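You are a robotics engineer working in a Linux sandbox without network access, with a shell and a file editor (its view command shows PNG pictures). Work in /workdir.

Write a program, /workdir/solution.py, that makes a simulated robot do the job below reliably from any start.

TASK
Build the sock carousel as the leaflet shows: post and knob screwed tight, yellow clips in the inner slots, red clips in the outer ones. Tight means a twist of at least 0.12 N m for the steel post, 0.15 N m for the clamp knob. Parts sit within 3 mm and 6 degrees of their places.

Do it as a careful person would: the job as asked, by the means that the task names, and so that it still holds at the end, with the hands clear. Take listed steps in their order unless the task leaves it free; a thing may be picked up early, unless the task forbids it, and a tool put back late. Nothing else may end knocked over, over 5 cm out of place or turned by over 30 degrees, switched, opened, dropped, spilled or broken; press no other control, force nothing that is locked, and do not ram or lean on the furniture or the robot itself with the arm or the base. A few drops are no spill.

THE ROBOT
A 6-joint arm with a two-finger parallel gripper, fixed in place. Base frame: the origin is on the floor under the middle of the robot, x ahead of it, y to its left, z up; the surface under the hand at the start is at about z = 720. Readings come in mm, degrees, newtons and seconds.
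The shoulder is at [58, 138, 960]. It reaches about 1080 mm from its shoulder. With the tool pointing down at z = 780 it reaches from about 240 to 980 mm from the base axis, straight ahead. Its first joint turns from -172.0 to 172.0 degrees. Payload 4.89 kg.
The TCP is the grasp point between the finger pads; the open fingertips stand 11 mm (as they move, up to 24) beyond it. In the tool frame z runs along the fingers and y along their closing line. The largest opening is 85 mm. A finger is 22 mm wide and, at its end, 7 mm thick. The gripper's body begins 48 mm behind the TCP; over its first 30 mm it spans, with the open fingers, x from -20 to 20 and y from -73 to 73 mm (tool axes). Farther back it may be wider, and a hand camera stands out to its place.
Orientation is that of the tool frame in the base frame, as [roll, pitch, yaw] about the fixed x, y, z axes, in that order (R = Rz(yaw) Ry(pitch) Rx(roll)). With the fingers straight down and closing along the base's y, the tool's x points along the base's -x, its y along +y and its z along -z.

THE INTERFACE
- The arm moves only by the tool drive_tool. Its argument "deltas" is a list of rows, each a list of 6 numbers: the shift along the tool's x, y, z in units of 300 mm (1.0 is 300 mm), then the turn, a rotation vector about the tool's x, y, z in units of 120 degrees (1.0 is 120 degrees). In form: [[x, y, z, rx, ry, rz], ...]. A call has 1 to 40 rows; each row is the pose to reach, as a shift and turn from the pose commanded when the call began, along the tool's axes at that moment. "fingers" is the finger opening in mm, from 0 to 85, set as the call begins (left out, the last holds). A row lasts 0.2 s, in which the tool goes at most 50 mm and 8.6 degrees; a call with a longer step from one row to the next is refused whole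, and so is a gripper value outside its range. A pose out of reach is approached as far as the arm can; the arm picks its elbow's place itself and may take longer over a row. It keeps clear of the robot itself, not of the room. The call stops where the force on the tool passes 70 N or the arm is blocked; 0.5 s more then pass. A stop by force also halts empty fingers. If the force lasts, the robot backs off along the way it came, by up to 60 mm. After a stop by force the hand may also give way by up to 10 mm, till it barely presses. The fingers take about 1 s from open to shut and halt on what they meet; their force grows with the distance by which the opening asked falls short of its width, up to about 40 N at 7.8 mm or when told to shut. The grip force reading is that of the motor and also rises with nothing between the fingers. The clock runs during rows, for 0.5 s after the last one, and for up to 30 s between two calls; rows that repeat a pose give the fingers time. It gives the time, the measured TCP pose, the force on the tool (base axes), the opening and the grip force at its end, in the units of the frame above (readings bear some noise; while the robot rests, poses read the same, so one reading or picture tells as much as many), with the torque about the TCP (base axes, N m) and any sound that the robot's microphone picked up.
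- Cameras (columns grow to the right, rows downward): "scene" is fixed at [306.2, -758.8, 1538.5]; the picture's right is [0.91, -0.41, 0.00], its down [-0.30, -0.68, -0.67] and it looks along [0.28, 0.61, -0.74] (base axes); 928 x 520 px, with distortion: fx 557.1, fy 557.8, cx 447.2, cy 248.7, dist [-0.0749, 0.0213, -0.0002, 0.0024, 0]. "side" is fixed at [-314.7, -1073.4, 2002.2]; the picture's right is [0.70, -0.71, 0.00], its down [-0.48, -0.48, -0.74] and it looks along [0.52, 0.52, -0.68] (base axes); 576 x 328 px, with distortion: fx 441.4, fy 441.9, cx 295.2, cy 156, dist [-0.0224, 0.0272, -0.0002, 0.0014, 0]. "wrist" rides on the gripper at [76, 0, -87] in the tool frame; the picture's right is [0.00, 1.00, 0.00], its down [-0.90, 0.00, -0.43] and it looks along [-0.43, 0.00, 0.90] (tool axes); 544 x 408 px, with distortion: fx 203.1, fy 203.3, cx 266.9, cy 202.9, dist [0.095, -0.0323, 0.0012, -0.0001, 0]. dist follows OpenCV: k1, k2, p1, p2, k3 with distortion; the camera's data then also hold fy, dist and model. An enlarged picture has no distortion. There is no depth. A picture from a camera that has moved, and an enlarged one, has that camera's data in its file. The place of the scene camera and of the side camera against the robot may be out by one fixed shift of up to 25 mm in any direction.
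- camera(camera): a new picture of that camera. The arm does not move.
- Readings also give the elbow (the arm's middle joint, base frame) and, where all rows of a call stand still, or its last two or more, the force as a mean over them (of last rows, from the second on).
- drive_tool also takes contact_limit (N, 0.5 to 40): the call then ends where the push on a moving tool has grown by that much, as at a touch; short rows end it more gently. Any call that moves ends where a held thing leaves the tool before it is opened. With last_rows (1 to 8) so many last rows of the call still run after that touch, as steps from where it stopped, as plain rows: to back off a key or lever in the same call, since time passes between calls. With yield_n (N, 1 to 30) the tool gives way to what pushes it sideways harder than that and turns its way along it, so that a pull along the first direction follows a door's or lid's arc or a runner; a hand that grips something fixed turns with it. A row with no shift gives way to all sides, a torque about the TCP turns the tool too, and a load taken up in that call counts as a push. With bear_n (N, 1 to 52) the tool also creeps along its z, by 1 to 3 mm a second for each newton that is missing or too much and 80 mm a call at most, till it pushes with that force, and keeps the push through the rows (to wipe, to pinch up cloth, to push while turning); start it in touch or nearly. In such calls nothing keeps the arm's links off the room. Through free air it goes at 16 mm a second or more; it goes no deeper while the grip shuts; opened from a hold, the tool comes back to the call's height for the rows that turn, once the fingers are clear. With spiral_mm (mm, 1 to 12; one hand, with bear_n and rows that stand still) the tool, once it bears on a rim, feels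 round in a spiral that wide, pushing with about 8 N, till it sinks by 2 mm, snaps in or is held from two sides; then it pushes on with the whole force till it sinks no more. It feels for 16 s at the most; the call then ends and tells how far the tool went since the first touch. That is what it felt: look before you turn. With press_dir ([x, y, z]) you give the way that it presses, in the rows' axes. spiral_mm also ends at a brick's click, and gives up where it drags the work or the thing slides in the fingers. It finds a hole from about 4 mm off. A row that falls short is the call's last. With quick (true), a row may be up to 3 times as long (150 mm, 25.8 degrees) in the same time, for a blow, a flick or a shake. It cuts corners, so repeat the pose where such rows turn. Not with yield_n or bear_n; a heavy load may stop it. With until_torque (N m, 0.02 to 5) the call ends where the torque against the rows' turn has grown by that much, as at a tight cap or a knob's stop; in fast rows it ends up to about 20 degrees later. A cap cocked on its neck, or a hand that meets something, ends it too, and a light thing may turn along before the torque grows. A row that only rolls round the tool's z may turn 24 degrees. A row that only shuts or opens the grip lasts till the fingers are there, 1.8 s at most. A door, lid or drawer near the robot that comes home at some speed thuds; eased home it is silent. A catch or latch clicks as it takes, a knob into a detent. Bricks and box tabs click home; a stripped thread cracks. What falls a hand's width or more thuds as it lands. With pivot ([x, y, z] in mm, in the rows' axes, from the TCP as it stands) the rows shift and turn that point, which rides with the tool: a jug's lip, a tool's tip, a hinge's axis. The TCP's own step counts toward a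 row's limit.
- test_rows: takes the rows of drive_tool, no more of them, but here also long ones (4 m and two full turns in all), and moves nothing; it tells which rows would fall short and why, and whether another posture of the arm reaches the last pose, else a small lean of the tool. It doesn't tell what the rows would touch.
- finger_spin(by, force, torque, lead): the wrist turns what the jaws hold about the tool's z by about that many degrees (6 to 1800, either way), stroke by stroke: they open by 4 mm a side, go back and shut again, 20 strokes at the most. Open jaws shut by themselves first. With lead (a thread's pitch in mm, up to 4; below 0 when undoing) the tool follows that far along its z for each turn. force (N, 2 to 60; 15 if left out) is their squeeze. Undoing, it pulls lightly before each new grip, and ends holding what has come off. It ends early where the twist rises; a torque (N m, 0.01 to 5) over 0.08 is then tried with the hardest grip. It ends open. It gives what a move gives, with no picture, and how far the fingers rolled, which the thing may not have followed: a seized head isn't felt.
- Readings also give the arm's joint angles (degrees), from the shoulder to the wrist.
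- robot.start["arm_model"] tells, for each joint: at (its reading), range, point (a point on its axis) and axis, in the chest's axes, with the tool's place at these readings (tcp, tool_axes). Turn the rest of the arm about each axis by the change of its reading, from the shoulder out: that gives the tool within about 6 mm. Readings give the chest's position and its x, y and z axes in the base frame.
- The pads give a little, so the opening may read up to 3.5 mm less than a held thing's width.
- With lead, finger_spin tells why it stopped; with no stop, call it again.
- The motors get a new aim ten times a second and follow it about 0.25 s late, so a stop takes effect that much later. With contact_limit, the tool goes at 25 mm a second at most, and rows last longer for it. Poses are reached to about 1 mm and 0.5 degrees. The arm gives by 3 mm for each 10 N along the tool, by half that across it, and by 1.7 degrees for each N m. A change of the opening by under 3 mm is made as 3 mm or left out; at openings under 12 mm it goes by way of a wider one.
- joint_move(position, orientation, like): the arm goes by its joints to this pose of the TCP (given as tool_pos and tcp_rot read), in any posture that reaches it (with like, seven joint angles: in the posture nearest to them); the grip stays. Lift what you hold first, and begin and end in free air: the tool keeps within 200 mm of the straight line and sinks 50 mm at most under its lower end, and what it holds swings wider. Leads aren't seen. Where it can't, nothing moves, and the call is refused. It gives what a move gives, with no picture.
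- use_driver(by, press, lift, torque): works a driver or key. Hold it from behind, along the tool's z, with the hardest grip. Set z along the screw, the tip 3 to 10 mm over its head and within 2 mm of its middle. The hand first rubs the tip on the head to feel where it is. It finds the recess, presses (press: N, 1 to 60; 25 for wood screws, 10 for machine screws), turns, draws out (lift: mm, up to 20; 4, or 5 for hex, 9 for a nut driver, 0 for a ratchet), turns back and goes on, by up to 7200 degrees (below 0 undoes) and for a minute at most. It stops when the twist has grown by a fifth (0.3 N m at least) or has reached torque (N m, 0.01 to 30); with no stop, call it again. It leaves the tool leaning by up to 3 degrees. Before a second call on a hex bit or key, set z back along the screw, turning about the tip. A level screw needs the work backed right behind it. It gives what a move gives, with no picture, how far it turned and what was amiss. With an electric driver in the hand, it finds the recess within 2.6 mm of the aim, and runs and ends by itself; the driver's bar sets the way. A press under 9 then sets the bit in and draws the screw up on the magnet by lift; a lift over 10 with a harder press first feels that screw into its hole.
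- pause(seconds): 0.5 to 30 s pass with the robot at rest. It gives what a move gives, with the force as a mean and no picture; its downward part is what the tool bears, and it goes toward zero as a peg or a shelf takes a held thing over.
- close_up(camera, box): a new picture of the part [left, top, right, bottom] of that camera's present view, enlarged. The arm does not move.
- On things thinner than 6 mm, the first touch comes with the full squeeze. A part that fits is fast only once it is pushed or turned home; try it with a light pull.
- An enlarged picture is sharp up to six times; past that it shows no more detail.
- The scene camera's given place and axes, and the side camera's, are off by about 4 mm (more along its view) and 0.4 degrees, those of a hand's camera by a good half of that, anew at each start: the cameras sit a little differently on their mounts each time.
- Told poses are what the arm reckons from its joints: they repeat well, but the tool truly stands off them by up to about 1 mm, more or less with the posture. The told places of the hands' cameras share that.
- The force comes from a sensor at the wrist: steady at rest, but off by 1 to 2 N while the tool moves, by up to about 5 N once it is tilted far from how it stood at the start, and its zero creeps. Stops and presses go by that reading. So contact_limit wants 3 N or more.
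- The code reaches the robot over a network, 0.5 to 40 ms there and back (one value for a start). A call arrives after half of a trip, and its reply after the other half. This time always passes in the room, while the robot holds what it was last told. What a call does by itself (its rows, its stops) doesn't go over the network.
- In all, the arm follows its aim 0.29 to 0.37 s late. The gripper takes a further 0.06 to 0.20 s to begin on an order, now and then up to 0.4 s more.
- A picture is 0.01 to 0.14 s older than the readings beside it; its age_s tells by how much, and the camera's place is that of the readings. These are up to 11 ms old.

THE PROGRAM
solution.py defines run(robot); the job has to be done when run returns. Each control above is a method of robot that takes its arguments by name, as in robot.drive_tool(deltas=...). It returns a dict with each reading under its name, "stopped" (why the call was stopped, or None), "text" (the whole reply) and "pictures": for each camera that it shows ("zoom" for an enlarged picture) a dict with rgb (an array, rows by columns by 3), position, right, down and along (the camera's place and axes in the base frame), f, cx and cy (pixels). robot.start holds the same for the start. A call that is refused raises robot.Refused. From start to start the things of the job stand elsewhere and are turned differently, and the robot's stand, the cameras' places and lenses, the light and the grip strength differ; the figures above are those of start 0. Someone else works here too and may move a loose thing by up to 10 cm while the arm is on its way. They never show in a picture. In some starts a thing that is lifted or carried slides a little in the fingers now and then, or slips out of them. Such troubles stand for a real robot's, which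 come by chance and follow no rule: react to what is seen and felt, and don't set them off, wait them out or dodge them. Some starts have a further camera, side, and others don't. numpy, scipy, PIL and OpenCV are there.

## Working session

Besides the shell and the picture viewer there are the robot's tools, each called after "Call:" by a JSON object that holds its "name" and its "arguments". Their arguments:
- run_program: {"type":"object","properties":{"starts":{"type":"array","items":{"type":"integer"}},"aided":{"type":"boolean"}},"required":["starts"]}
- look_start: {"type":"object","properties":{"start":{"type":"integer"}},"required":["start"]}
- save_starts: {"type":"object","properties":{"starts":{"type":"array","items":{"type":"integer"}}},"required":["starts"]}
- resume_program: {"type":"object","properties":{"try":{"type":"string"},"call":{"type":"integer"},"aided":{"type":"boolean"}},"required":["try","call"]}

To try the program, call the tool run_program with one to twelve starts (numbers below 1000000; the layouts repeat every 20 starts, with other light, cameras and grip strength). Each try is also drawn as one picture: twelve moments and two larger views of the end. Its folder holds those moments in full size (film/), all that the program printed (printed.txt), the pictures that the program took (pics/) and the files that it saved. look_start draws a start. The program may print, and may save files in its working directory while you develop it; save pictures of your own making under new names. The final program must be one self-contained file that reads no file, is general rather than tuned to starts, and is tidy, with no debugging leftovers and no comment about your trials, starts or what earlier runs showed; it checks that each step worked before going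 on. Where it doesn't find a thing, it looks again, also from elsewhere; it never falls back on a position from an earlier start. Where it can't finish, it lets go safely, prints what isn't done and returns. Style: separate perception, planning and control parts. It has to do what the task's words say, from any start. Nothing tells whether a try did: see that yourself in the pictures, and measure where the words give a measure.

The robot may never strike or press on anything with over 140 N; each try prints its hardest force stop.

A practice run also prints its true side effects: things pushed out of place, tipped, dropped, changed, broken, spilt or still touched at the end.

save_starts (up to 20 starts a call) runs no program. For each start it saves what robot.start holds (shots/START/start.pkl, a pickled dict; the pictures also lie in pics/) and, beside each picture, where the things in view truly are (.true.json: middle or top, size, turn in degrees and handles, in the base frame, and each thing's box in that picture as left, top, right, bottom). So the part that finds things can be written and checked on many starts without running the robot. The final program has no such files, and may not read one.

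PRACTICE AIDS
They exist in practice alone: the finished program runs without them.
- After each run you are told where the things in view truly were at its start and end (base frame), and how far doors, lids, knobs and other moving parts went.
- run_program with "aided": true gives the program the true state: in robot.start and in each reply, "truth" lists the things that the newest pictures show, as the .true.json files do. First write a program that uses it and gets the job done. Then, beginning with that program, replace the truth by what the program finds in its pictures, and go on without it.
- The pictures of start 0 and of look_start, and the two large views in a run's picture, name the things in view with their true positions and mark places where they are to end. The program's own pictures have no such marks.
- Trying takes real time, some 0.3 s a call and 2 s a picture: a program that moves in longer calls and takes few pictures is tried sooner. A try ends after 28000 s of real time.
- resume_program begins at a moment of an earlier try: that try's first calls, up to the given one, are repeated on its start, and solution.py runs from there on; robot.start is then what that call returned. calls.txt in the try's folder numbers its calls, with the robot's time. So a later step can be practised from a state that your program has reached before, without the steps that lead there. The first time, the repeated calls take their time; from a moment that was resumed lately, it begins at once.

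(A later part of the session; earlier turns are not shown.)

```bash
cd /workdir && cat src/c_perception.py
```

```text
# ======================================================================================
# Perception
# ======================================================================================
class Lens:
    """What is learnt about the hand camera: its colour cast and how it truly sits on its mount."""

    def __init__(self):
        self.correction, self.gain, self.table_tone = Pose(), np.ones(3, np.float32), 38.0

    def balance(self, views):
        pixels = np.vstack([view.smooth[::3, ::3].reshape(-1, 3) for view in views])
        pale = pixels[(pixels.min(1) > 0.72 * pixels.max(1)) & (abs(pixels.max(1) - 195) < 52)]
        if len(pale) > 200:
            self.gain = 1 / np.median(pale / pale.mean(1, keepdims=True), axis=0)
        hue, strength, value = cv2.cvtColor(pixels[None] * self.gain, cv2.COLOR_RGB2HSV)[0].T
        brown = (abs(hue - 30) < 15) & (strength > 0.35) & (value > 60)
        if brown.any():
            self.table_tone = float(np.median((hue + 20 * strength)[brown]))
        for view in views:
            view.shares.clear()

    def share(self, rgb, colour):
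        """How well each pixel goes with a colour, from 0 to 1."""
        hue, strength, value = cv2.split(cv2.cvtColor(rgb * self.gain, cv2.COLOR_RGB2HSV))
        hue, tone = np.where(hue > 300, hue - 360, hue), hue + 20 * strength - self.table_tone
        teal = ramp(abs(hue - 172), 55, 35) * ramp(strength, 0.15, 0.28) * ramp(value, 15, 30)
        brown = ramp(abs(hue - 32), 24, 18) * ramp(strength, 0.15, 0.25) * ramp(value, 20, 40)
        yellow = ramp(hue + 30 * strength, 62, 67) * ramp(hue, 36, 42) * ramp(hue, 85, 72) * ramp(value, 35, 55)
        return {"teal": lambda: teal,
                "white": lambda: ramp(strength, 0.36, 0.2) * ramp(value, 60, 100),
                "grey": lambda: ramp(strength, 0.45, 0.25),
                "yellow": lambda: yellow * ramp(strength, 0.3, 0.4),
                "red": lambda: ramp(abs(hue - 1), 18, 12) * ramp(strength, 0.32, 0.45) * ramp(value, 35, 55),
                "wood": lambda: brown * ramp(tone, 3.5, 6.5) * ramp(strength, 0.28, 0.36) * (1 - yellow),
                "table": lambda: brown * ramp(strength, 0.26, 0.36) * (1 - yellow)}[colour]()


class View:
    """One enlarged picture of the hand camera, with the hand as it stood."""

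    def __init__(self, picture, lens, tool, gap):
        u, _, v = np.linalg.svd(np.column_stack([picture["right"], picture["down"], picture["along"]]))
        self.told, self.lens, self.tool, self.gap = Pose(picture["position"], u @ v), lens, tool, gap
        self.focus, self.centre = picture["f"], np.array([picture["cx"], picture["cy"]])
        self.smooth = cv2.GaussianBlur(np.asarray(picture["rgb"], np.float32), (0, 0), 0.8)
        self.size = np.array(self.smooth.shape[1::-1])
        self.shares, self.screen, self.blockers = {}, None, []

    @property
    def camera(self):
        return self.told @ self.lens.correction

    def share(self, colour):
        if colour not in self.shares:
            self.shares[colour] = self.lens.share(self.smooth, colour).astype(np.float32)
        return self.shares[colour]

    def project(self, points, camera=None):
        seen = (camera or self.camera).inv()(points)
        return seen[..., :2] / np.maximum(seen[..., 2:], 5.0) * self.focus + self.centre

    def shows(self, points, camera=None, border=4):
        """Which points lie in the picture, and not behind the fingers or anything else that is known to hide them."""
        pixels = self.project(points, camera)
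        shown = ((pixels > border) & (pixels < self.size - border - 1)).all(1)
        if self.screen is not None:
            column, row = np.clip(np.round(pixels), 0, self.size - 1).astype(int).T
            shown &= self.screen[row, column] == 0
        for thing in self.blockers:
            shown &= ~thing.hides(self.told.p, points)
        return shown & ~behind_hand(self.tool.inv()(points), self.gap)

    def outlines(self, shape, pose, camera=None, above=-np.inf):
        """The mask of a thing in this picture, and the corners that bound each of its solids."""
        mask, loops = np.zeros(self.size[::-1], np.uint8), []
        for solid in shape.solids:
            points = np.maximum(pose(solid), (-np.inf, -np.inf, above))
            pixels = np.clip(self.project(points, camera), -5000, 5000)
            order = cv2.convexHull(pixels.astype(np.float32), returnPoints=False)[:, 0]
            cv2.fillConvexPoly(mask, np.round(pixels[order] * 16).astype(np.int32), 1, shift=4)
            loops.append(points[order])
        return mask, loops

    def screen_off(self, shape, pose, above=-np.inf):
        """Leaves out the pixels that a nearer thing covers, or its part above a height."""
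        mask = cv2.dilate(self.outlines(shape, pose, above=above)[0], np.ones((7, 7), np.uint8))
        self.screen = mask if self.screen is None else self.screen | mask

    def sample(self, image, pixels):
        pixels = pixels.astype(np.float32)
        return cv2.remap(image, pixels[..., 0], pixels[..., 1], cv2.INTER_LINEAR, borderMode=cv2.BORDER_REPLICATE)


class Edges:
    """Points on a thing's outline and rims in one view, and how far off the picture's edges lie from them."""

    def __init__(self, view, camera, shape, colour, pose, reach, floor):
        self.camera = camera
        mask, loops = view.outlines(shape, pose, camera)
        facing = unit(camera.p - pose(shape.centre)) @ pose.R[:, 2] > 0.3
        rims = [pose(rim) for rim in shape.rims] if facing else []
        spots = [self.spread(view, loop, number >= len(loops)) for number, loop in enumerate(loops + rims)]
        points, normals, on_rim = (np.concatenate(column) for column in zip(*spots))
        pixels = view.project(points, camera)
        column, row = np.clip(np.round(pixels + 2.2 * normals), 0, view.size - 1).astype(int).T
        keep = (on_rim | (mask[row, column] == 0)) & view.shows(points, camera) & (points[:, 2] > floor)
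        self.points, self.pixels, self.normals, self.on_rim = points[keep], pixels[keep], normals[keep], on_rim[keep]
        self.offset = self.weight = self.inside = self.blended = np.zeros(0)
        if keep.any():
            self.search(view, colour, reach)
        seen = camera.inv()(self.points)
        across = np.column_stack([self.normals, -(self.normals * seen[:, :2]).sum(1) / seen[:, 2]])
        self.pull = (across * view.focus / seen[:, 2:]) @ camera.R.T

    def spread(self, view, loop, is_rim):
        """Evenly spaced points round a loop, with normals that point away from the material."""
        pixels = np.clip(view.project(loop, self.camera), -5000, 5000)
        sides = np.roll(pixels, -1, 0) - pixels
        lengths = np.linalg.norm(sides, axis=1) + 1e-9
        marks = np.arange(1.0, lengths.sum(), max(4.0, lengths.sum() / 200))
        side = np.searchsorted(np.cumsum(lengths), marks)
        share = 1 - (np.cumsum(lengths)[side] - marks) / lengths[side]
        normals = (sides[:, ::-1] * (1, -1) / lengths[:, None])[side]
        normals *= np.sign((normals * (pixels[side] - pixels.mean(0))).sum(1, keepdims=True)) * (-1 if is_rim else 1)
        return loop[side] + share[:, None] * (np.roll(loop, -1, 0) - loop)[side], normals, np.full(len(side), is_rim)

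    def search(self, view, colour, reach):
        step = 0.5 if reach < 8 else 1.0
        one, count = int(1 / step), int((reach + 2.5) / step)
        along = np.arange(-count, count + 1) * step
        line = self.pixels[:, None] + along[:, None] * self.normals[:, None]
        rgb = view.sample(view.smooth, line)
        drop = np.roll(rgb, one, 1) - np.roll(rgb, -one, 1)
        slope = np.linalg.norm(drop, axis=2)
        inside, outside = np.ones_like(slope), np.zeros_like(slope)
        if colour != MIRROR:
            share = view.sample(view.share(colour), line)
            slope[self.on_rim] = np.maximum(drop[self.on_rim].sum(2), 0) / 1.7
            inside, outside = np.roll(share, 2 * one, 1), np.roll(share, -2 * one, 1) * ~self.on_rim[:, None]
        before, after = np.roll(slope, 1, 1), np.roll(slope, -1, 1)
        score = ramp(slope, 3, 22) * inside * (1 - 0.75 * outside) * (slope >= before) * (slope >= after)
        best = np.argmax(score * np.exp(-0.5 * (along / reach) ** 2) * (abs(along) <= reach), axis=1)
        at = np.arange(len(best)), best
        bend = np.minimum(before[at] - 2 * slope[at] + after[at], -1e-6)
        self.offset = along[best] + step * np.clip(0.5 * (before[at] - after[at]) / bend, -1, 1)
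        self.weight = score[at] * (abs(along[best]) <= reach)
        self.inside, self.blended = inside[:, count], (inside * outside)[:, count]

    def motion(self, frame):
        """How the points move along their normals, per mm and degree of a shift and turn in a frame."""
        lever = np.radians(np.cross(self.points - frame.p, self.pull))
        return np.hstack([self.pull @ frame.R, lever @ frame.R])

    @property
    def matched(self):
        return (self.weight > 0.15) & (abs(self.offset) < 1.5)

    @property
    def lopsidedness(self):
        return np.linalg.norm(self.normals[self.matched].mean(0) - self.normals.mean(0)) if self.matched.any() else 1.0


class Fit(Thing):
    """The pose that best lays a shape's edges onto those of some views.

    slack says how far the guess may be off (three shifts, three turns) in the anchor's frame, reach how far
    edges are looked for; what lies below floor is hidden. seen is the length of the outline in view, support
    the share of it that was found (less if all lies on one side), and merit ranks rival fits to the same views.
    """
    MOUNT_SLACK = np.array([2.0, 2.0, 2.5, 0.25, 0.25, 0.25])
    ARM_SLACK = 0.3

    def __init__(self, shape, guess, views, slack, anchor=None, reach=6.0, floor=-np.inf, calibrate=False,
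                 shaded=False):
        super().__init__(shape, guess)
        self.colour = "grey" if shaded and shape.colour == "white" else shape.colour
        self.views, self.floor, self.anchor = views, floor, anchor or level_frame(shape, guess)
        self.mount, self.cameras = Pose(), [view.camera for view in views]
        loose = np.repeat([self.ARM_SLACK] * (len(views) - 1) + [self.ARM_SLACK if calibrate else 0.0], 3)
        self.slack = np.maximum(np.concatenate([slack, self.MOUNT_SLACK * calibrate, loose]), 1e-3)
        self.moved = np.zeros(len(self.slack))
        for span in np.geomspace(max(reach, 1.0), 0.5, 5 + int(reach > 4) + int(reach > 10)):
            self.improve(self.edges(span))
        self.found = self.edges(0.5)
        self.seen = sum(len(edges.offset) for edges in self.found)
        matched = sum(edges.matched.sum() for edges in self.found)
        unclear = sum((edges.blended * ~edges.matched).sum() for edges in self.found)
        missed = self.seen - matched - 0.6 * unclear
        self.support, self.merit = matched / (matched + missed + 3), matched - 1.5 * missed
        self.support *= 1 - 0.5 * ramp(min(edges.lopsidedness for edges in self.found), 0.45, 0.8)

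    def edges(self, span):
        return [Edges(view, camera, self.shape, self.colour, self.pose,
                      np.clip(span * view.focus / np.linalg.norm(self.middle - camera.p), 2.5, 50), self.floor)
                for view, camera in zip(self.views, self.cameras)]

    def improve(self, found):
        rows = []
        for number, edges in enumerate(found):
            block = np.zeros((len(edges.offset), len(self.slack)))
            block[:, :6], block[:, 6:12] = edges.motion(self.anchor), -edges.motion(edges.camera)
            block[:, 12 + 3 * number:15 + 3 * number] = block[:, 6:9]
            rows.append(block)
        rows = np.vstack(rows)
        offset, trust = (np.concatenate([getattr(edges, key) for edges in found]) for key in ("offset", "weight"))
        if trust.sum() < 2:
            return
        step, widest = np.zeros(len(self.slack)), max(np.percentile(abs(offset[trust > 0]), 80), 1.0)
        for scale in np.geomspace(1.5 * widest, max(widest / 3, 0.9), 4):
            weight = trust / (1 + ((offset - rows @ step) / scale) ** 2) ** 2 / (1 + 0.5 * scale) ** 2
            step = np.linalg.solve(rows.T @ (rows * weight[:, None]) + np.diag(self.slack ** -2),
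                                   rows.T @ (weight * offset) - self.moved / self.slack ** 2)
        self.moved += step
        self.pose = self.anchor @ twist(step) @ self.anchor.inv() @ self.pose
        self.anchor = self.anchor.shifted(self.anchor.R @ step[:3])
        self.mount = self.mount @ twist(step[6:12])
        self.cameras = [camera @ twist(step[6:12]) @ Pose(shift)
                        for camera, shift in zip(self.cameras, step[12:].reshape(-1, 3))]


def best_fit(fits):
    return max(fits, key=lambda fit: fit.merit, default=None)


def level_frame(shape, pose):
    """A level frame in the middle of a thing, with x under the thing's own x."""
    return upright(pose(shape.centre), pose.yaw)


class Plan:
    """The views of a survey, laid onto level planes and seen from straight above."""
    CELL = 2.5

    def __init__(self, views, level, middle, radius):
        self.views, self.level, self.maps = views, level, {}
        steps = np.arange(-radius, radius, self.CELL)
        self.grid = np.stack(np.meshgrid(middle[0] + steps, middle[1] + steps), -1)

    def map(self, colour, height):
        """The colour's share on a plane, from the view that looks most steeply; NaN where none shows it."""
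        height = 10 * round(height / 10)
        if (colour, height) not in self.maps:
            points = np.dstack([self.grid, np.full(self.grid.shape[:2], self.level + height)])
            result, steepest = np.full(points.shape[:2], np.nan, np.float32), np.zeros(points.shape[:2])
            for view in self.views:
                pixels, rays = view.project(points), view.camera.p - points
                steep = rays[..., 2] / np.linalg.norm(rays, axis=2)
                better = ((pixels > 1) & (pixels < view.size - 2)).all(2) & (steep > steepest)
                better[better] = view.shows(points[better], border=1)
                result[better], steepest[better] = view.sample(view.share(colour), pixels)[better], steep[better]
            self.maps[colour, height] = result
        return self.maps[colour, height]

    def stencil(self, shape, pose):
        """A filter that answers 1 to the shape's plan on an empty ground."""
        half = int(shape.radius / self.CELL) + 7
        inner = np.zeros((2 * half + 1, 2 * half + 1), np.uint8)
        for solid in shape.solids:
            hull = cv2.convexHull((pose(solid)[:, :2] / self.CELL + half).astype(np.float32))
            cv2.fillConvexPoly(inner, np.round(hull * 16).astype(np.int32), 1, shift=4)
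        away = ndimage.distance_transform_edt(~ndimage.binary_fill_holes(inner)) * self.CELL
        ring = (away > 5) & (away < 15)
        return (inner / inner.sum() - ring / ring.sum()).astype(np.float32)

    def spots(self, shape, rest, allowed, count, least=0.25):
        """The likeliest poses of a shape that rests in a given way."""
        heights = rest(shape.corners)[:, 2]
        shares = np.nan_to_num(self.map(shape.colour, heights.min() if shape is POST_TOP else 0.85 * heights.max()))
        standing = shape.is_round and abs(rest.R[2, 2]) > 0.99
        yaws = [0] if standing else np.arange(0, 360 if shape is POST_GLEAM else 180, np.clip(700 / shape.radius, 5, 20))
        scores = np.stack([cv2.filter2D(shares, -1, self.stencil(shape, upright((0, 0, 0), yaw) @ rest),
                                        borderType=cv2.BORDER_CONSTANT) for yaw in yaws])
        score = scores.max(0) * allowed
        apart = int(max(11, 0.5 * shape.radius / self.CELL))
        peaks = np.argwhere((score == ndimage.maximum_filter(score, apart)) & (score > least))
        peaks = sorted(map(tuple, peaks), key=lambda peak: -score[peak])[:count]
        return [upright((*self.grid[peak], self.level), yaws[scores[(slice(None), *peak)].argmax()]) for peak in peaks]

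    def table(self):
        """The outline of the table top, as far as it is seen."""
        brown = ndimage.binary_opening(self.map("table", 0) > 0.5, iterations=6)
        labels, count = ndimage.label(brown)
        if not count:
            return None
        points = self.grid[labels == np.bincount(labels[brown]).argmax()]
        return cv2.convexHull(points.astype(np.float32))[:, 0]

    def within(self, outline, margin):
        mask = np.zeros(self.grid.shape[:2], np.uint8)
        cv2.fillConvexPoly(mask, np.round((outline - self.grid[0, 0]) / self.CELL).astype(np.int32), 1)
        return (ndimage.distance_transform_edt(mask) - ndimage.distance_transform_edt(1 - mask)) * self.CELL > -margin

    def covered(self, things):
        mask = np.zeros(self.grid.shape[:2], np.uint8)
        for thing in things:
            if thing.middle[2] < self.level + 100:
                corners = (thing.pose(thing.shape.corners)[:, :2] - self.grid[0, 0]) / self.CELL
                cv2.fillConvexPoly(mask, cv2.convexHull(np.round(corners).astype(np.int32)), 1)
        return mask > 0

    def leaflet(self, table):
        """The leaflet's pose, from the long straight edge on which it stands."""
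        brown = self.map("table", 0) > 0.5
        sheet = ndimage.binary_opening(ndimage.binary_closing(self.map("white", 0) > 0.5, iterations=2), iterations=8)
        edge = self.grid[sheet & ndimage.binary_dilation(brown, iterations=2) & self.within(table, -25)]
        best = 80, None
        for yaw in np.arange(-50, 50, 0.5):
            local = edge @ rotation(yaw * Z)[:2, :2]
            depth = densest(local[:, 0], 7)
            row = local[abs(local[:, 0] - depth) < 3.6, 1]
            row = row[abs(row - densest(row, 440)) < 221]
            if len(row) > best[0]:
                middle = depth * heading(yaw) + np.percentile(row, [1, 99]).mean() * heading(yaw + 90)
                best = len(row), upright(middle + self.level * Z, yaw)
        return best[1]


def densest(values, width):
    """The middle of the window that holds the most values."""
    values = np.sort(values)
    if not len(values):
        return 0.0
    return values[np.argmax(np.searchsorted(values, values + width) - np.arange(len(values)))] + width / 2


def views_of(views, shape, pose, count=2):
    """The views that show the most of a thing, the best one last."""
    def worth(view):
        ray = view.camera.p - pose(shape.centre)
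        return view.shows(pose(shape.corners)).mean() ** 2 * unit(ray)[2] * view.focus / np.linalg.norm(ray)

    best = sorted(views, key=worth)[-count:]
    return [view for view in best if worth(view) >= 0.25 * worth(best[-1])]


def resting_poses(shape, spot, rests):
    """The poses of a thing on a spot, over some ways to rest and the turns that look alike from afar."""
    return [spot @ upright((0, 0, 0), turn) @ rest for rest in rests
            for turn in (shape.trials if rest.tilt < 15 else (0, 90, 180, 270) if shape.radius < 35 else (0, 180))]


def fit_resting(shape, spot, rests, views):
    """The best fit of a thing near a spot on the table; a long thing may be propped up on something."""
    views = views_of(views, shape, spot @ rests[0])
    floor = spot.p[2] + RACK_TOP if rests[0] is IN_RACK else -np.inf
    slack = {ARM: (15, 15, 15, 2, 12, 15), POST_GLEAM: (15, 15, 15, 10, 10, 15)}.get(shape, (15, 15, 1, 0.5, 0.5, 15))
    fits = [Fit(shape, guess, views, slack, reach=10, floor=floor) for lift in (0, 18)[:1 + (slack[2] > 1)]
            for guess in resting_poses(shape, spot.shifted(lift * Z), rests)]
    return best_fit([fit for fit in fits if fit.cloud[:, 2].min() > spot.p[2] - 9] or fits)


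def fit_loose(thing, views):
    """A new measure of a loose thing, near where it was seen."""
    shape, pose = thing.look, thing.pose
    floor = pose.p[2] - IN_RACK.p[2] + RACK_TOP if shape in CLIP_SLOTS and pose.tilt < 30 else -np.inf
    slack = (8, 8, 4, 2, 4, 8) if shape is ARM else (8, 8, 1.5, 1, 1, 8 * bool(shape.period or pose.tilt > 30))
    best = Fit(shape, pose, views, slack, reach=7, floor=floor)
    if best.support < 0.85:
        guesses = [pose.turned(turn * pose.R[:, 2], about=thing.middle) for turn in shape.trials]
        best = best_fit([best] + [Fit(shape, guess, views, slack, reach=12, floor=floor) for guess in guesses])
    return best


def fit_anyhow(first, views, level):
    """Goes on from a first fit, with views from two sides, to a thing that may lie any way up and on anything."""
    shape, pose = first.shape, first.pose
    if shape is ARM:
        guesses = [pose @ Pose().turned(roll * X, about=-5 * Z) for roll in range(30, 360, 30)]
        guesses += [guess.turned(180 * Z, about=first.middle) for guess in guesses[2::3] + [pose]]
    else:
        rests = [rest for rest in shape.rests if rest is not IN_RACK]
        guesses = [guess for lift in (0, 13)
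                   for guess in resting_poses(shape, upright((*first.middle[:2], level + lift), pose.yaw), rests)]
    fits = [Fit(shape, guess, views, (12, 12, 12, 12, 12, 12), reach=12) for guess in guesses]
    again = [Fit(shape, pose, views, (10, 10, 10, 8, 8, 8), reach=reach, floor=first.floor) for reach in (5, 14)]
    best = best_fit(again + [fit for fit in fits if fit.cloud[:, 2].min() > level - 6])
    return best if best.merit > best_fit(again).merit + 0.03 * best.seen else best_fit(again)


def fit_held(shape, guess, view, floor):
    """The fit of a thing between the fingers, where it may have slid down and swung."""
    pads = view.tool @ Pose((finger_tip(view.gap) - 8) * Z)
    across = pads.R[:, 1]
    slack = np.array((3, 0.7, 3, 0.7, 3, 4 * bool(shape.period) if shape.is_round else 0.7))
    kept = Fit(shape, guess, [view], slack, pads, 4, floor, shaded=True)
    if kept.support > 0.8:
        return kept
    guesses = (guess.shifted(slide * (across[2] * across - Z)).turned(swing * across, about=pads.p)
               for slide in (0, 6, 13, 21) for swing in (0, 8, -8, 16, -16, 26, -26, 38, -38))
    slid = best_fit(Fit(shape, guess, [view], 1.5 * slack, pads, 6, floor, shaded=True) for guess in guesses)
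    return slid if slid.merit > kept.merit + 0.15 * kept.seen and slid.support > 0.75 else kept


def detect(plan, shape, rests, allowed, count, known=(), least=0.45, doubted=()):
    """Up to count fits of different things of one shape, none of them where a known thing of that colour is."""
    taken = [thing for thing in known if thing.shape.colour == shape.colour.replace("grey", "white")]
    spots = [(spot, rests if shape is ARM else [rest]) for rest in (rests[:1] if shape is ARM else rests)
             for spot in plan.spots(shape, rest, allowed & ~plan.covered(taken), count + 3)]
    chosen = []
    for fit in ranked([fit_resting(shape, *spot, plan.views) for spot in spots], doubted):
        in_view = max(view.shows(fit.cloud[::5]).mean() for view in fit.views) > 0.5
        if in_view and fit.support > least and not any(overlap(fit, other) for other in chosen + taken):
            chosen.append(fit)
    return chosen[:count]


def detect_post(plan, allowed, known, doubted, anywhere):
    """The post: in a stand if no view tells against that, or else standing or lying anywhere."""
    guesses = [upright(stand.pose.p) @ IN_STAND for stand in known if stand.shape is STAND]
    fits = [Fit(POST_TOP, guess, views_of(plan.views, POST_TOP, guess), (5, 5, 1, 0.5, 0.5, 0), reach=8)
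            for guess in guesses]
    fits = [fit for fit in fits
            if fit.support > 0.35 or fit.seen < 20 and not any(overlap(fit, other) for other in doubted)]
    if anywhere and not fits:
        fits = [fit for look in (POST_TOP, POST_GLEAM)
                for fit in detect(plan, look, look.rests, allowed, 1, known, 0.5, doubted)]
    return ranked(fits, doubted)[:1]


def ranked(fits, doubted):
    """The likeliest first; those in a place where a close look has found nothing come late."""
    return sorted(fits, key=lambda fit: 0.3 * any(overlap(fit, other) for other in doubted) - fit.support)


def overlap(one, other):
    """Whether two sightings claim the same room."""
    apart = cKDTree(other.cloud).query(one.cloud[::3])[0]
    return (apart < 7).mean() > 0.35
```

```bash
cd /workdir && cat src/d_planning.py
```

```text
# ======================================================================================
# Planning
# ======================================================================================
HOVER = 70.0        # how far the hand stands back from a grip while it looks
LIFT = 55.0         # how far a thing is raised once it is gripped
ROOM = 20.0         # clearance kept on the way
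SAG = 10.0          # further clearance for a load, which may slide down


class Reach:
    """The arm's kinematics, with the elbow up and the wrist as it starts."""
    ROLL_LIMIT = 166.0

    def __init__(self, start):
        model = start["arm_model"]
        chest = Pose(start["chest position"], np.transpose(start["chest axes"]))
        points, axes = chest(model["point"]), np.array(model["axis"]) @ chest.R.T
        self.base = points[0]
        self.sides = (points - self.base) @ axes[1]
        flat = points - np.outer(self.sides, axes[1])
        self.upper, self.fore = np.linalg.norm(flat[3] - flat[1]), np.linalg.norm(flat[4] - flat[3])
        self.wrist = abs((points[6] - points[5]) @ axes[5])
        self.hand = (chest(model["tcp"]) - points[5]) @ axes[6]

    def posture(self, p, R):
        """The wrist's two corners, the arm's plane, its span and the last joint's angle, for many poses at once."""
        wrist = p - self.hand * R[..., 2]
        out = wrist - self.base
        swing = np.arctan2(out[..., 1], out[..., 0]) - np.arcsin(
            np.minimum(self.sides[5] / np.hypot(out[..., 0], out[..., 1]), 1))
        across = np.stack([-np.sin(swing), np.cos(swing), 0 * swing], -1)
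        back = np.cross(across, R[..., 2])
        bend = np.linalg.norm(back, axis=-1)
        corner = wrist + self.wrist * back / np.maximum(bend, 1e-6)[..., None]
        span = np.linalg.norm(corner - self.sides[5] * across - self.base, axis=-1)
        roll = np.degrees(np.arctan2(-(back * R[..., 1]).sum(-1), (back * R[..., 0]).sum(-1)))
        return Posture(wrist, corner, across, bend, span, roll)

    def strain(self, p, R):
        """0 for an easy pose, more towards the arm's limits, and inf beyond them."""
        posture, longest = self.posture(p, R), self.upper + self.fore - 10
        able = (posture.span < longest) & (posture.span > 230) & (posture.bend > 0.45)
        effort = 3 * ramp(posture.span, longest - 50, longest) + 2 * ramp(posture.bend, 0.8, 0.45)
        effort = effort + 2 * ramp(abs(posture.roll), 130, self.ROLL_LIMIT) + (posture.roll / 150) ** 2
        return np.where(able & (abs(posture.roll) < self.ROLL_LIMIT), effort, np.inf)

    def reaches(self, tool, spare=0.0):
        posture = self.posture(tool.p, tool.R)
        return 220 < posture.span < self.upper + self.fore - 4 - spare and posture.bend > 0.4

    def roll(self, tool):
        return float(self.posture(tool.p, tool.R).roll)

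    def rolled(self, tool, roll):
        """The same place and direction of the tool, with the last joint at this angle."""
        return tool @ upright((0, 0, 0), roll - self.roll(tool))

    def links(self, tool):
        """The arm's links, each as two ends and a radius."""
        wrist, corner, across, _, span, _ = self.posture(tool.p, tool.R)
        end = corner - (self.sides[5] - self.sides[4]) * across
        line = unit(end - self.sides[4] * across - self.base)
        along = min((self.upper ** 2 - self.fore ** 2 + span ** 2) / (2 * span), self.upper)
        elbow = self.base + along * line + np.sqrt(self.upper ** 2 - along ** 2) * np.cross(line, across)
        return [(tool(-175 * Z), wrist - 15 * tool.R[:, 2], 45), (wrist, corner, 48), (corner, end - 12 * across, 50),
                (end, elbow + self.sides[3] * across, 48),
                (elbow + self.sides[1] * across, self.base + self.sides[1] * across, 62)]

    def sweep(self, start, goal):
        """Closely spaced poses from one to another, round the base, with the last joint turning evenly."""
        rolls = self.roll(start), self.roll(goal)
        a, b = start.p - self.base, goal.p - self.base
        count = int(max(np.linalg.norm(b - a) / 14, abs(rolls[1] - rolls[0]) / 2.5,
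                        angle_between(start.R[:, 2], goal.R[:, 2]) / 2.5)) + 1
        poses = []
        for share in np.linspace(0, 1, count + 1)[1:]:
            def between(first, last):
                return first + share * (last - first)

            radius, turn = between(np.hypot(*a[:2]), np.hypot(*b[:2])), between(bearing(a), bearing(b))
            along = between(rotation((turn - bearing(a)) * Z) @ start.R[:, 2],
                            rotation((turn - bearing(b)) * Z) @ goal.R[:, 2])
            tool = Pose(self.base + radius * heading(turn) + between(a[2], b[2]) * Z,
                        axes_from(along, heading(turn + 90)))
            poses.append(self.rolled(tool, between(*rolls)))
        return poses


Posture = collections.namedtuple("Posture", "wrist corner across bend span roll")
Grip = collections.namedtuple("Grip", "tool width dislike")
Grip.__doc__ = "The tool's pose in a part's frame, the part's width there, and what speaks against this grip."
Route = collections.namedtuple("Route", "cost grip opening goal final")


def pinches(shape, width, face, spots, leans, depths, turns=(0,), frame=Pose(), sides=(1,), dislike=0.0):
    """Grips that close along the frame's y on a face (a rectangle in its x and z).

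    The fingers come from above, leaning about y, and reach a depth beyond each spot (x, z).
    """
    tip, face = finger_tip(width), rectangle(*face).astype(np.float32)
    pad = np.insert(rectangle(-11, 11, tip - 36, tip), 1, 0, axis=1)
    boxes = np.vstack([finger_boxes(width + 1.5), BODY_BOXES + [[-3.0], [3.0]]])
    found = []
    for (x, z), lean, depth, side in itertools.product(spots, leans, depths, sides):
        along = rotation(lean * Y) @ -Z
        tool = Pose(np.array([x, 0, z]) + along * (depth - tip), axes_from(along, side * Y))
        area = cv2.intersectConvexConvex(pad.dot(tool.R.T)[:, ::2].astype(np.float32) + tool.p[::2].astype(np.float32),
                                         face)[0]
        if area > 25 and box_distance((frame @ tool).inv()(shape.cloud), boxes) > 0:
            found.append((frame @ tool, area))
    most = max(area for _, area in found)
    return [Grip(upright((0, 0, 0), turn) @ tool, width, dislike + min(0.8 * (most / area - 1), 5))
            for tool, area in found for turn in turns]


def arm_grips():
    leans, grips = np.arange(-180, 180, 15) + 0.0, []
    for along, side in itertools.product((33, 48, 70, 94, 128), (1, -1)):
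        dislike = (along - 33) / 18 + 4 * (side < 0)
        grips += pinches(ARM, 24, (22, 141, -10, 0), [(along, -5)], np.append(leans, (5, -5, 10, -10)), (8, 3, -2, -6),
                         sides=(side,), dislike=dislike)
        grips += pinches(ARM, 10, (22, 141, -12, 12), [(along, 0)], leans, (9, 2), sides=(side,),
                         frame=Pose(-5 * Z, rotation(90 * X)), dislike=dislike + 4)
    return grips


def clip_grips(shape):
    leans = np.arange(-90, 91, 10) + 0.0
    return (pinches(shape, 18, (-11, 11, 1, 11), [(0, 6)], leans, (4, 0), (0, 180))
            + pinches(shape, 26, (-7, 7, 1, 11), [(0, 6)], leans, (4, 0), (0, 180), upright((0, 0, 0), 90), dislike=3))


@functools.lru_cache(None)
def grips_of(shape):
    """All the ways to hold a shape, and the same as arrays."""
    around, every_way, slanted = np.arange(0, 360, 15), np.arange(-180, 180, 15) + 0.0, np.arange(-40, 41, 8) + 0.0
    grips = {
        FOOT: lambda: pinches(FOOT, 8, (-3, 3, 24, 36), [(0, 30)], slanted, (4.5, 1), around),
        POST: lambda: pinches(POST, 8, (-3, 3, 122, 183), [(0, 150)], every_way, (12,), around)
        + pinches(POST, 8, (-3, 3, 122, 183), [(0, 180)], (0, -10, 10), (24, 14, 5.5), around, dislike=1)
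        + pinches(POST, 22, (-3, 3, 0, 120), [(0, 100)], every_way, (8, 3), around),
        HUB: lambda: pinches(HUB, 58, (-3, 3, 1, 31), [(0, 18)], every_way, (9, 4), around),
        COVER: lambda: pinches(COVER, 56, (-3, 3, 1, 9), [(0, 5), (-6, 5), (6, 5)], slanted, (3.2, 1.5, -0.5), around),
        KNOB: lambda: pinches(KNOB, 33, (-5, 5, 4, 17), [(0, 11)], every_way, (8, 5, 2), range(0, 360, 36)),
        ARM: arm_grips,
    }.get(shape, lambda: clip_grips(shape))()
    return grips, np.array([grip.dislike for grip in grips])


class Obstacles:
    """The table and the things on it, as far as they are in the way."""
    HAND_CORES = np.array([(0, 0, -110, 36), (0, 45, -72, 18), (0, -45, -72, 18), (50, 0, -102, 19),
                           (84, 0, -102, 19), (0, 0, -175, 45), (0, 0, -225, 45)], float)

    def __init__(self, things, level, reach):
        self.level, self.reach = level, reach
        points = np.vstack([thing.cloud for thing in things] + [[0, 0, -1000.0]])
        self.points = points[np.argsort(points[:, 2])]
        self.tree, self.heights = cKDTree(self.points), self.points[:, 2].copy()

    def over(self, height):
        return self.points[np.searchsorted(self.heights, height):]

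    def clearance(self, tool, gap, load=None):
        """The room round the hand, the arm and a load (points in the tool's frame)."""
        boxes = np.vstack([finger_boxes(gap), BODY_BOXES + [[-4.0], [4.0]]])
        lowest = tool.p[2] + (boxes * tool.R[2]).min(1).sum(1).min()
        room = min(lowest - self.level, 1.5 * ROOM)
        if room < -2:
            return room
        near = self.over(lowest - room)
        near = tool.inv()(near[abs(near[:, 1] - tool.p[1]) < 200])
        near = near[((near > boxes[:, 0].min(0) - room - 2) & (near < boxes[:, 1].max(0) + room + 2)).all(1)]
        room = min(room, box_distance(near, boxes))
        for a, b, radius in self.reach.links(tool):
            near = self.over(min(a[2], b[2]) - radius - 8 - room)[::4]
            room = min(room, segment_distance(near, a, b).min(initial=a[2] - self.level) - radius - 8)
        if load is not None:
            points = tool(load)
            room = min(room, self.tree.query(points, distance_upper_bound=2 * ROOM)[0].min() - SAG,
                       points[:, 2].min() - self.level - SAG)
        return room

    def crowd(self, tool):
        """A quick test of whether something lies well inside the hand, there or on its way up."""
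        centres = tool(self.HAND_CORES[:, :3]) + np.outer((0, 60, 120), Z)[:, None]
        return (self.tree.query(centres, distance_upper_bound=45)[0] < self.HAND_CORES[:, 3]).any()

    def overhang(self, points):
        """Whether anything is in the way of points that rise."""
        high = self.over(points[:, 2].max() + 25)
        return len(high) > 0 and cKDTree(high[:, :2]).query(points[::3, :2])[0].min() < 9

    def above(self, tool, height):
        """The pose raised to a height, and drawn in as far as the arm needs."""
        raised = tool.shifted(max(height - tool.p[2], 0) * Z)
        inward = -heading(bearing(tool.p - self.reach.base))
        for _ in range(30 if raised.p[2] > tool.p[2] else 0):
            if self.reach.reaches(raised, 15):
                break
            raised = raised.shifted(10 * inward)
        return raised

    def way(self, start, goal, gap, load=None):
        """The legs of the lowest clear way from one pose to another, or None."""
        ends = [(end.p, self.clearance(end, gap, load) - 1.5) for end in (start, goal)]

        def clear(tool, wanted):
            needed = min([wanted] + [room + 0.2 * max(np.linalg.norm(tool.p - p) - 70, 0) for p, room in ends])
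            return self.reach.reaches(tool) and self.clearance(tool, gap, load) >= needed

        heights = np.arange(min(start.p[2], goal.p[2], self.level + 479), self.level + 480, 35)
        for wanted, height in itertools.product((ROOM, 10, 4), heights):
            corners = [start, self.above(start, height), self.above(goal, height), goal]
            legs = [self.reach.sweep(a, b) for a, b in zip(corners, corners[1:]) if max(a.apart(b)) > 0.01]
            if all(clear(tool, wanted) for leg in legs for tool in leg[::-2]):
                return legs
        return None


def awkwardness(reach, p, R, rise):
    """The cost of many tool poses, from which the tool must also rise and draw back."""
    lean = np.degrees(np.arccos(np.clip(-R[:, 2, 2], -1, 1)))
    glance = np.degrees(np.arccos(np.clip(-R[:, 2] @ HAND_CAMERA.R[:, 2], -1, 1)))
    cost = (lean / 22) ** 2 + (R[:, 2, 1] / 0.25) ** 2 + (np.maximum(glance - 50, 0) / 15) ** 2
    strain = np.max([reach.strain(p + shift, R) for shift in (0, max(rise + 40, LIFT) * Z, -HOVER * R[..., 2])], axis=0)
    return np.where(lean < 95, cost + strain, np.inf)


class Stance:
    """What it costs to hold a shape by each of its grips while it stands at one of some poses.

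    rise is how far it must be lifted to come free.
    """

    def __init__(self, shape, poses, obstacles, rise=0):
        self.shape, self.grips, self.poses, self.obstacles = shape, grips_of(shape)[0], poses, obstacles
        own_p, own_R = np.array([grip.tool.p for grip in self.grips]), np.array([grip.tool.R for grip in self.grips])
        self.bound = np.column_stack([awkwardness(obstacles.reach, pose(own_p), pose.R @ own_R, rise)
                                      for pose in poses])
        self.known = {}

    def check(self, number, pose):
        """The cost of the tightness round one grip, and the opening that suits it."""
        tool, width, room = pose @ self.grips[number].tool, self.grips[number].width, self.obstacles.clearance
        hover = tool @ Pose(-HOVER * Z)
        if self.obstacles.crowd(tool) or self.obstacles.crowd(hover) or (shut := room(tool, width)) < 1:
            return np.inf, None
        overhead = min(room(end.shifted(rise * Z), width + 8) for end in (tool, hover) for rise in (45, 90, 135))
        for opening, cost in ((width + 14, 0), (width + 8, 1)) if overhead > 6 else ():
            opened = min(room(tool @ Pose(-back * Z), opening) for back in (0, 20, 45, HOVER))
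            if opened >= 1:
                return cost + 2 * ramp(min(shut + 3, opened), 9, 1) + 2 * ramp(overhead, ROOM, 6), opening
        return np.inf, None

    def best(self, number):
        """The cost, opening and pose that are best for one grip."""
        if number not in self.known:
            best = np.inf, None, None
            for column in np.argsort(self.bound[number])[:8]:
                if self.bound[number, column] + 0.5 >= best[0]:
                    break
                cost, opening = self.check(number, self.poses[column])
                if self.bound[number, column] + cost < best[0]:
                    best = self.bound[number, column] + cost, opening, self.poses[column]
            self.known[number] = best
        return self.known[number]

    def is_open(self, ceiling=np.inf):
        """Whether there is any grip that costs less than a ceiling."""
        dislike = grips_of(self.shape)[1]
        bound = self.bound.min(1) + dislike
        return any(self.best(number)[0] + dislike[number] < ceiling
                   for number in np.argsort(bound)[:1500] if bound[number] < ceiling)


def transfer(source, target, dislike, ceiling=np.inf, final=True):
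    """The cheapest grip that works in two stances."""
    bound = dislike + source.bound.min(1) + target.bound.min(1)
    best, passed = Route(ceiling, None, None, None, final), 0
    for number in np.argsort(bound)[:1500]:
        if bound[number] + 0.5 >= best.cost or passed > 25:
            break
        cost, opening, _ = source.best(number)
        if cost + dislike[number] + target.bound[number].min() < best.cost:
            more, _, goal = target.best(number)
            passed += more < np.inf
            if dislike[number] + cost + more < best.cost:
                best = Route(dislike[number] + cost + more, source.grips[number], opening, goal, final)
    return best


class World:
    """Everything that is known about the table, and the plans that follow from it."""
    REGRIP_COST = 9.0

    def __init__(self, reach):
        self.reach, self.level, self.table, self.things = reach, TABLE_HEIGHT, None, []
        self.shunned, self.doubted = [], []

    def all(self, shape, fitted=None):
        return [thing for thing in self.things if thing.shape is shape and fitted in (None, thing.fitted)]

    def carousel(self):
        return [thing for thing in self.things if thing.fitted]

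    def loose(self):
        return [thing for thing in self.things if thing.shape in PARTS and not thing.fitted]

    def move_carousel(self, motion):
        for thing in self.carousel():
            thing.pose = motion @ thing.pose

    def settle(self, thing, pose):
        """Takes a new measure of a fitted part, and moves along what must have gone with it."""
        shift = (pose(thing.shape.centre) - thing.middle) * (1, 1, 0)
        if thing.shape is not ARM and np.linalg.norm(shift) > 1.5:
            self.move_carousel(Pose(shift))
        motion = pose @ thing.pose.inv()
        carried = {HUB: (ARM,), ARM: CLIP_SLOTS}.get(thing.shape, ())
        for other in [other for other in self.carousel() if other.shape in carried
                      and (thing.shape is HUB or np.linalg.norm((other.middle - thing.middle)[:2]) < 60)]:
            other.pose = motion @ other.pose
        thing.pose = pose

    def obstacles(self, *without):
        return Obstacles([thing for thing in self.things if thing not in without], self.level, self.reach)

    def dislike(self, shape):
        """The grips' own costs, and more for those near one that has failed."""
        grips, dislike = grips_of(shape)
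        for failed in (grip for other, grip in self.shunned if other is shape):
            dislike = dislike + [4.0 * (np.trace(grip.tool.R.T @ failed.tool.R) > 2.9) for grip in grips]
        return dislike

    def route(self, thing, goals, rise):
        """How to take a thing to one of its goals or, failing that, to a place where it can be gripped anew."""
        shape, obstacles, dislike = thing.shape, self.obstacles(thing), self.dislike(thing.shape)
        if obstacles.overhang(thing.cloud):
            return None
        source, target = Stance(shape, [thing.pose], obstacles), Stance(shape, goals, obstacles, rise)
        best = transfer(source, target, dislike)
        total = best.cost
        if total > self.REGRIP_COST + 6 and shape in LAYOVERS and source.is_open():
            for pose in (pose for rest in LAYOVERS[shape]
                         for pose in self.layovers(thing, shape.resting(rotation(rest)), 30 if any(rest) else 360)):
                ceiling = total - self.REGRIP_COST
                layover = Stance(shape, [pose], obstacles)
                onward = transfer(layover, target, dislike, ceiling)
                if onward.grip is not None:
                    first = transfer(source, layover, 0.4 * dislike, ceiling - onward.cost, final=False)
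                    if first.grip is not None:
                        best, total = first, first.cost + onward.cost + self.REGRIP_COST
        return best if best.grip is not None else None

    def ground(self, without, margin):
        """Spots on the table at least a margin from its edges, and how far each is from the things on it."""
        spots = np.mgrid[300:900:15, -600:600:15].reshape(2, -1).T.astype(float)
        spots = spots[[cv2.pointPolygonTest(self.table, tuple(spot), True) > margin for spot in spots]]
        flat = np.vstack([thing.cloud[::2, :2] for thing in self.things if thing not in without])
        return np.insert(spots, 2, self.level, axis=1), cKDTree(flat).query(spots)[0]

    def layovers(self, thing, rest, step=30):
        """Poses in free places of the table in which a thing can be left for a moment."""
        spots, room = self.ground([thing], thing.shape.radius + 25)
        room = np.minimum(room, np.linalg.norm(spots - self.all(FOOT)[0].pose.p, axis=1) - CAROUSEL_RADIUS)
        radius = np.hypot(*spots[:, :2].T)
        worth = np.minimum(room, 150) - 0.4 * np.maximum(abs(radius - 640) - 90, 0)
        worth -= 0.03 * np.linalg.norm(spots - thing.middle, axis=1)
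        span, poses = np.linalg.norm(rest(thing.shape.corners)[:, :2], axis=1).max(), []
        for _ in range(2):
            best = worth.argmax()
            worth[np.linalg.norm(spots - spots[best], axis=1) < 150] = -np.inf
            poses += [upright(spots[best], yaw) @ rest for yaw in range(0, 360, step) if span + 8 < room[best]]
        return poses

    def is_overshadowed(self, thing):
        """Whether a loose thing would be hard to get at once the arms are on."""
        others = [other for other in self.things if other is not thing]
        obstacles = Obstacles(others + [Thing(CROWN, self.all(FOOT)[0].pose)], self.level, self.reach)
        return obstacles.overhang(thing.cloud) or not Stance(thing.shape, [thing.pose], obstacles).is_open(7)

    def fitting(self, poses, in_hand, width, rise):
        """Of some poses for the thing in hand, the one that suits its grip best; None if none does."""
        obstacles, best = self.obstacles(), (np.inf, None)
        for pose in poses:
            tool = pose @ in_hand.inv()
            cost = float(awkwardness(self.reach, tool.p[None], tool.R[None], rise)[0])
            if cost < best[0] and min(obstacles.clearance(tool @ Pose(-back * Z), width + 8)
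                                      for back in (0, 25, HOVER)) > -1:
                best = cost, pose
        return best[1]

    def spare_pose(self, thing, in_hand, width):
        """Where the thing in hand can be set down as it is held; None if nowhere."""
        shape = thing.shape
        rests = [shape.resting(rotation(rest)) for rest in LAYOVERS.get(shape, ())] + shape.rests
        poses = (self.fitting(self.layovers(thing, rest), in_hand, width, 0) for rest in rests)
        return next((pose for pose in poses if pose is not None), None)

    def waiting_pose(self, tool, aside, marks, shape, in_hand, gap):
        """A pose near a given one from which the camera sees some marks past the fingers and what they hold."""
        obstacles, load = self.obstacles(), in_hand(shape.cloud[::3])
        away = upright((0, 0, 0), bearing(marks.mean(0) - tool(HAND_CAMERA.p)))
        best = 0.0, tool
        for farther, sideways, up in ((0, 0, 0), (25, 0, 5), (0, 35, 5), (0, -35, 5), (25, 45, 25), (25, -45, 25),
                                      (-90, 0, 15), (-50, 75, 25), (-50, -75, 25), (0, 110, 40), (0, -110, 40)):
            pose = tool.shifted(away((aside + farther, sideways, up)))
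            local = pose.inv()(marks)
            seen = HAND_CAMERA.inv()(local)
            hidden = behind_hand(local, gap) | Thing(shape, in_hand).hides(HAND_CAMERA.p, local)
            share = ((abs(seen[:, :2]) < seen[:, 2:] * (1.0, 0.8)).all(1) & ~hidden).mean()
            if share > best[0] + 0.1 and self.reach.reaches(pose, 4) and obstacles.clearance(pose, gap, load) > 4 - SAG:
                best = share, pose
            if best[0] > 0.7 - 0.006 * np.hypot(farther, sideways):
                break
        return best[1]

    def hindrance(self, spots, wanted):
        """How much the carousel would hinder the job at each spot; only the wanted things can't wait for a move."""
        radius = np.hypot(*spots[:, :2].T)
        cost, later = (np.maximum(radius - 770, 0) / 35) ** 2 + (np.maximum(520 - radius, 0) / 35) ** 2, 0
        for thing in self.loose():
            nearness = ramp(np.linalg.norm((spots - thing.middle)[:, :2], axis=1), 260, 160) ** 2
            cost = cost + nearness * (12 if thing in wanted else 1.0 * (thing.shape is ARM))
            later = later + nearness * 4 * (thing.shape not in (POST, HUB, ARM))
        for thing in self.all(LEAFLET):
            high = thing.cloud[thing.cloud[:, 2] > self.level + 115, :2]
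            cost = cost + 20 * ramp(cKDTree(high).query(spots[:, :2])[0], 260, 160) ** 2
        return cost + np.minimum(later, 4)

    def better_site(self, wanted):
        """A place that is worth carrying the carousel to, and how high to lift it on the way; None if none is."""
        here = self.all(FOOT)[0].pose.p
        spots, room = self.ground(self.carousel(), 90)
        far = np.linalg.norm(spots - here, axis=1)
        cost = self.hindrance(spots, wanted) + 2.5 + far / 120 + 1.5 * ramp(room, 110, 82)
        cost[(room < 82) | (far < 35)] = np.inf
        low = self.obstacles(*self.carousel()).points[::3]
        best = self.hindrance(here[None], wanted)[0], None
        for number in np.argsort(cost)[:300]:
            under = low[segment_distance(low * (1, 1, 0), here * (1, 1, 0), spots[number] * (1, 1, 0)) < 78]
            over = max(under[:, 2].max(initial=0) - self.level, 0)
            if over < 45 and cost[number] + 8 * bool(over) < best[0]:
                best = cost[number] + 8 * bool(over), (spots[number], over)
        return best[1]

    def handle(self):
        """The part by which the carousel is carried."""
        return (self.all(KNOB, fitted=True) or self.all(POST, fitted=True) or self.all(FOOT))[0]

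    def carrying_route(self, site):
        handle = self.handle()
        goal = handle.pose.shifted((site - self.all(FOOT)[0].pose.p) * (1, 1, 0))
        route = transfer(Stance(handle.shape, [handle.pose], self.obstacles(handle)),
                         Stance(handle.shape, [goal], self.obstacles(*self.carousel())), self.dislike(handle.shape))
        return route if route.grip is not None else None

    def blockers(self, thing, eye):
        """The things that may stand between an eye and a thing."""
        return [other for other in self.things if other is not thing and other.shape is not LEAFLET and
                segment_distance(other.middle[None], eye, thing.middle)[0] < other.shape.radius + thing.shape.radius]

    def side_step(self, tool, gap):
        """A pose beside the given one with a free way to it, or None."""
        obstacles = self.obstacles()
        for side in (95, -95, 55, -55):
            way = [tool @ Pose(share * np.array([0, side, -25])) for share in (0.35, 0.7, 1)]
            if all(self.reach.reaches(pose, 4) and obstacles.clearance(pose, gap) > 8 for pose in way):
                return way[-1]
        return None

    def viewpoint(self, point, distance, now, gap, yaws=None, leans=(0, -20, 20, -40), load=None):
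        """A pose near the present one from which the hand camera sees a point, or None."""
        obstacles, ray = self.obstacles(), unit((-0.3, 0, 1))
        facing = bearing(-now.R[:, 0])
        yaws = facing + np.array([0, 30, -30, 60, -60, 100, -100, 140, -140, 180]) if yaws is None else yaws
        for farther, lean, yaw in itertools.product((0, 60, 140), leans, yaws):
            R = pointing_down(yaw) @ rotation(lean * Y)
            tool = Pose(point - R @ (HAND_CAMERA.p + (distance + farther) * ray), R)
            if self.reach.strain(tool.p, R) < np.inf and obstacles.clearance(tool, gap, load) > 15:
                return tool
        return None


LAYOVERS = {POST: [(0, 0, 0)], HUB: [(0, 0, 0), ON_SIDE], ARM: [(0, 10.4, 0), (0, -90, 0)], COVER: [(0, 0, 0)],
            KNOB: [(0, 0, 0), ON_SIDE]}
```

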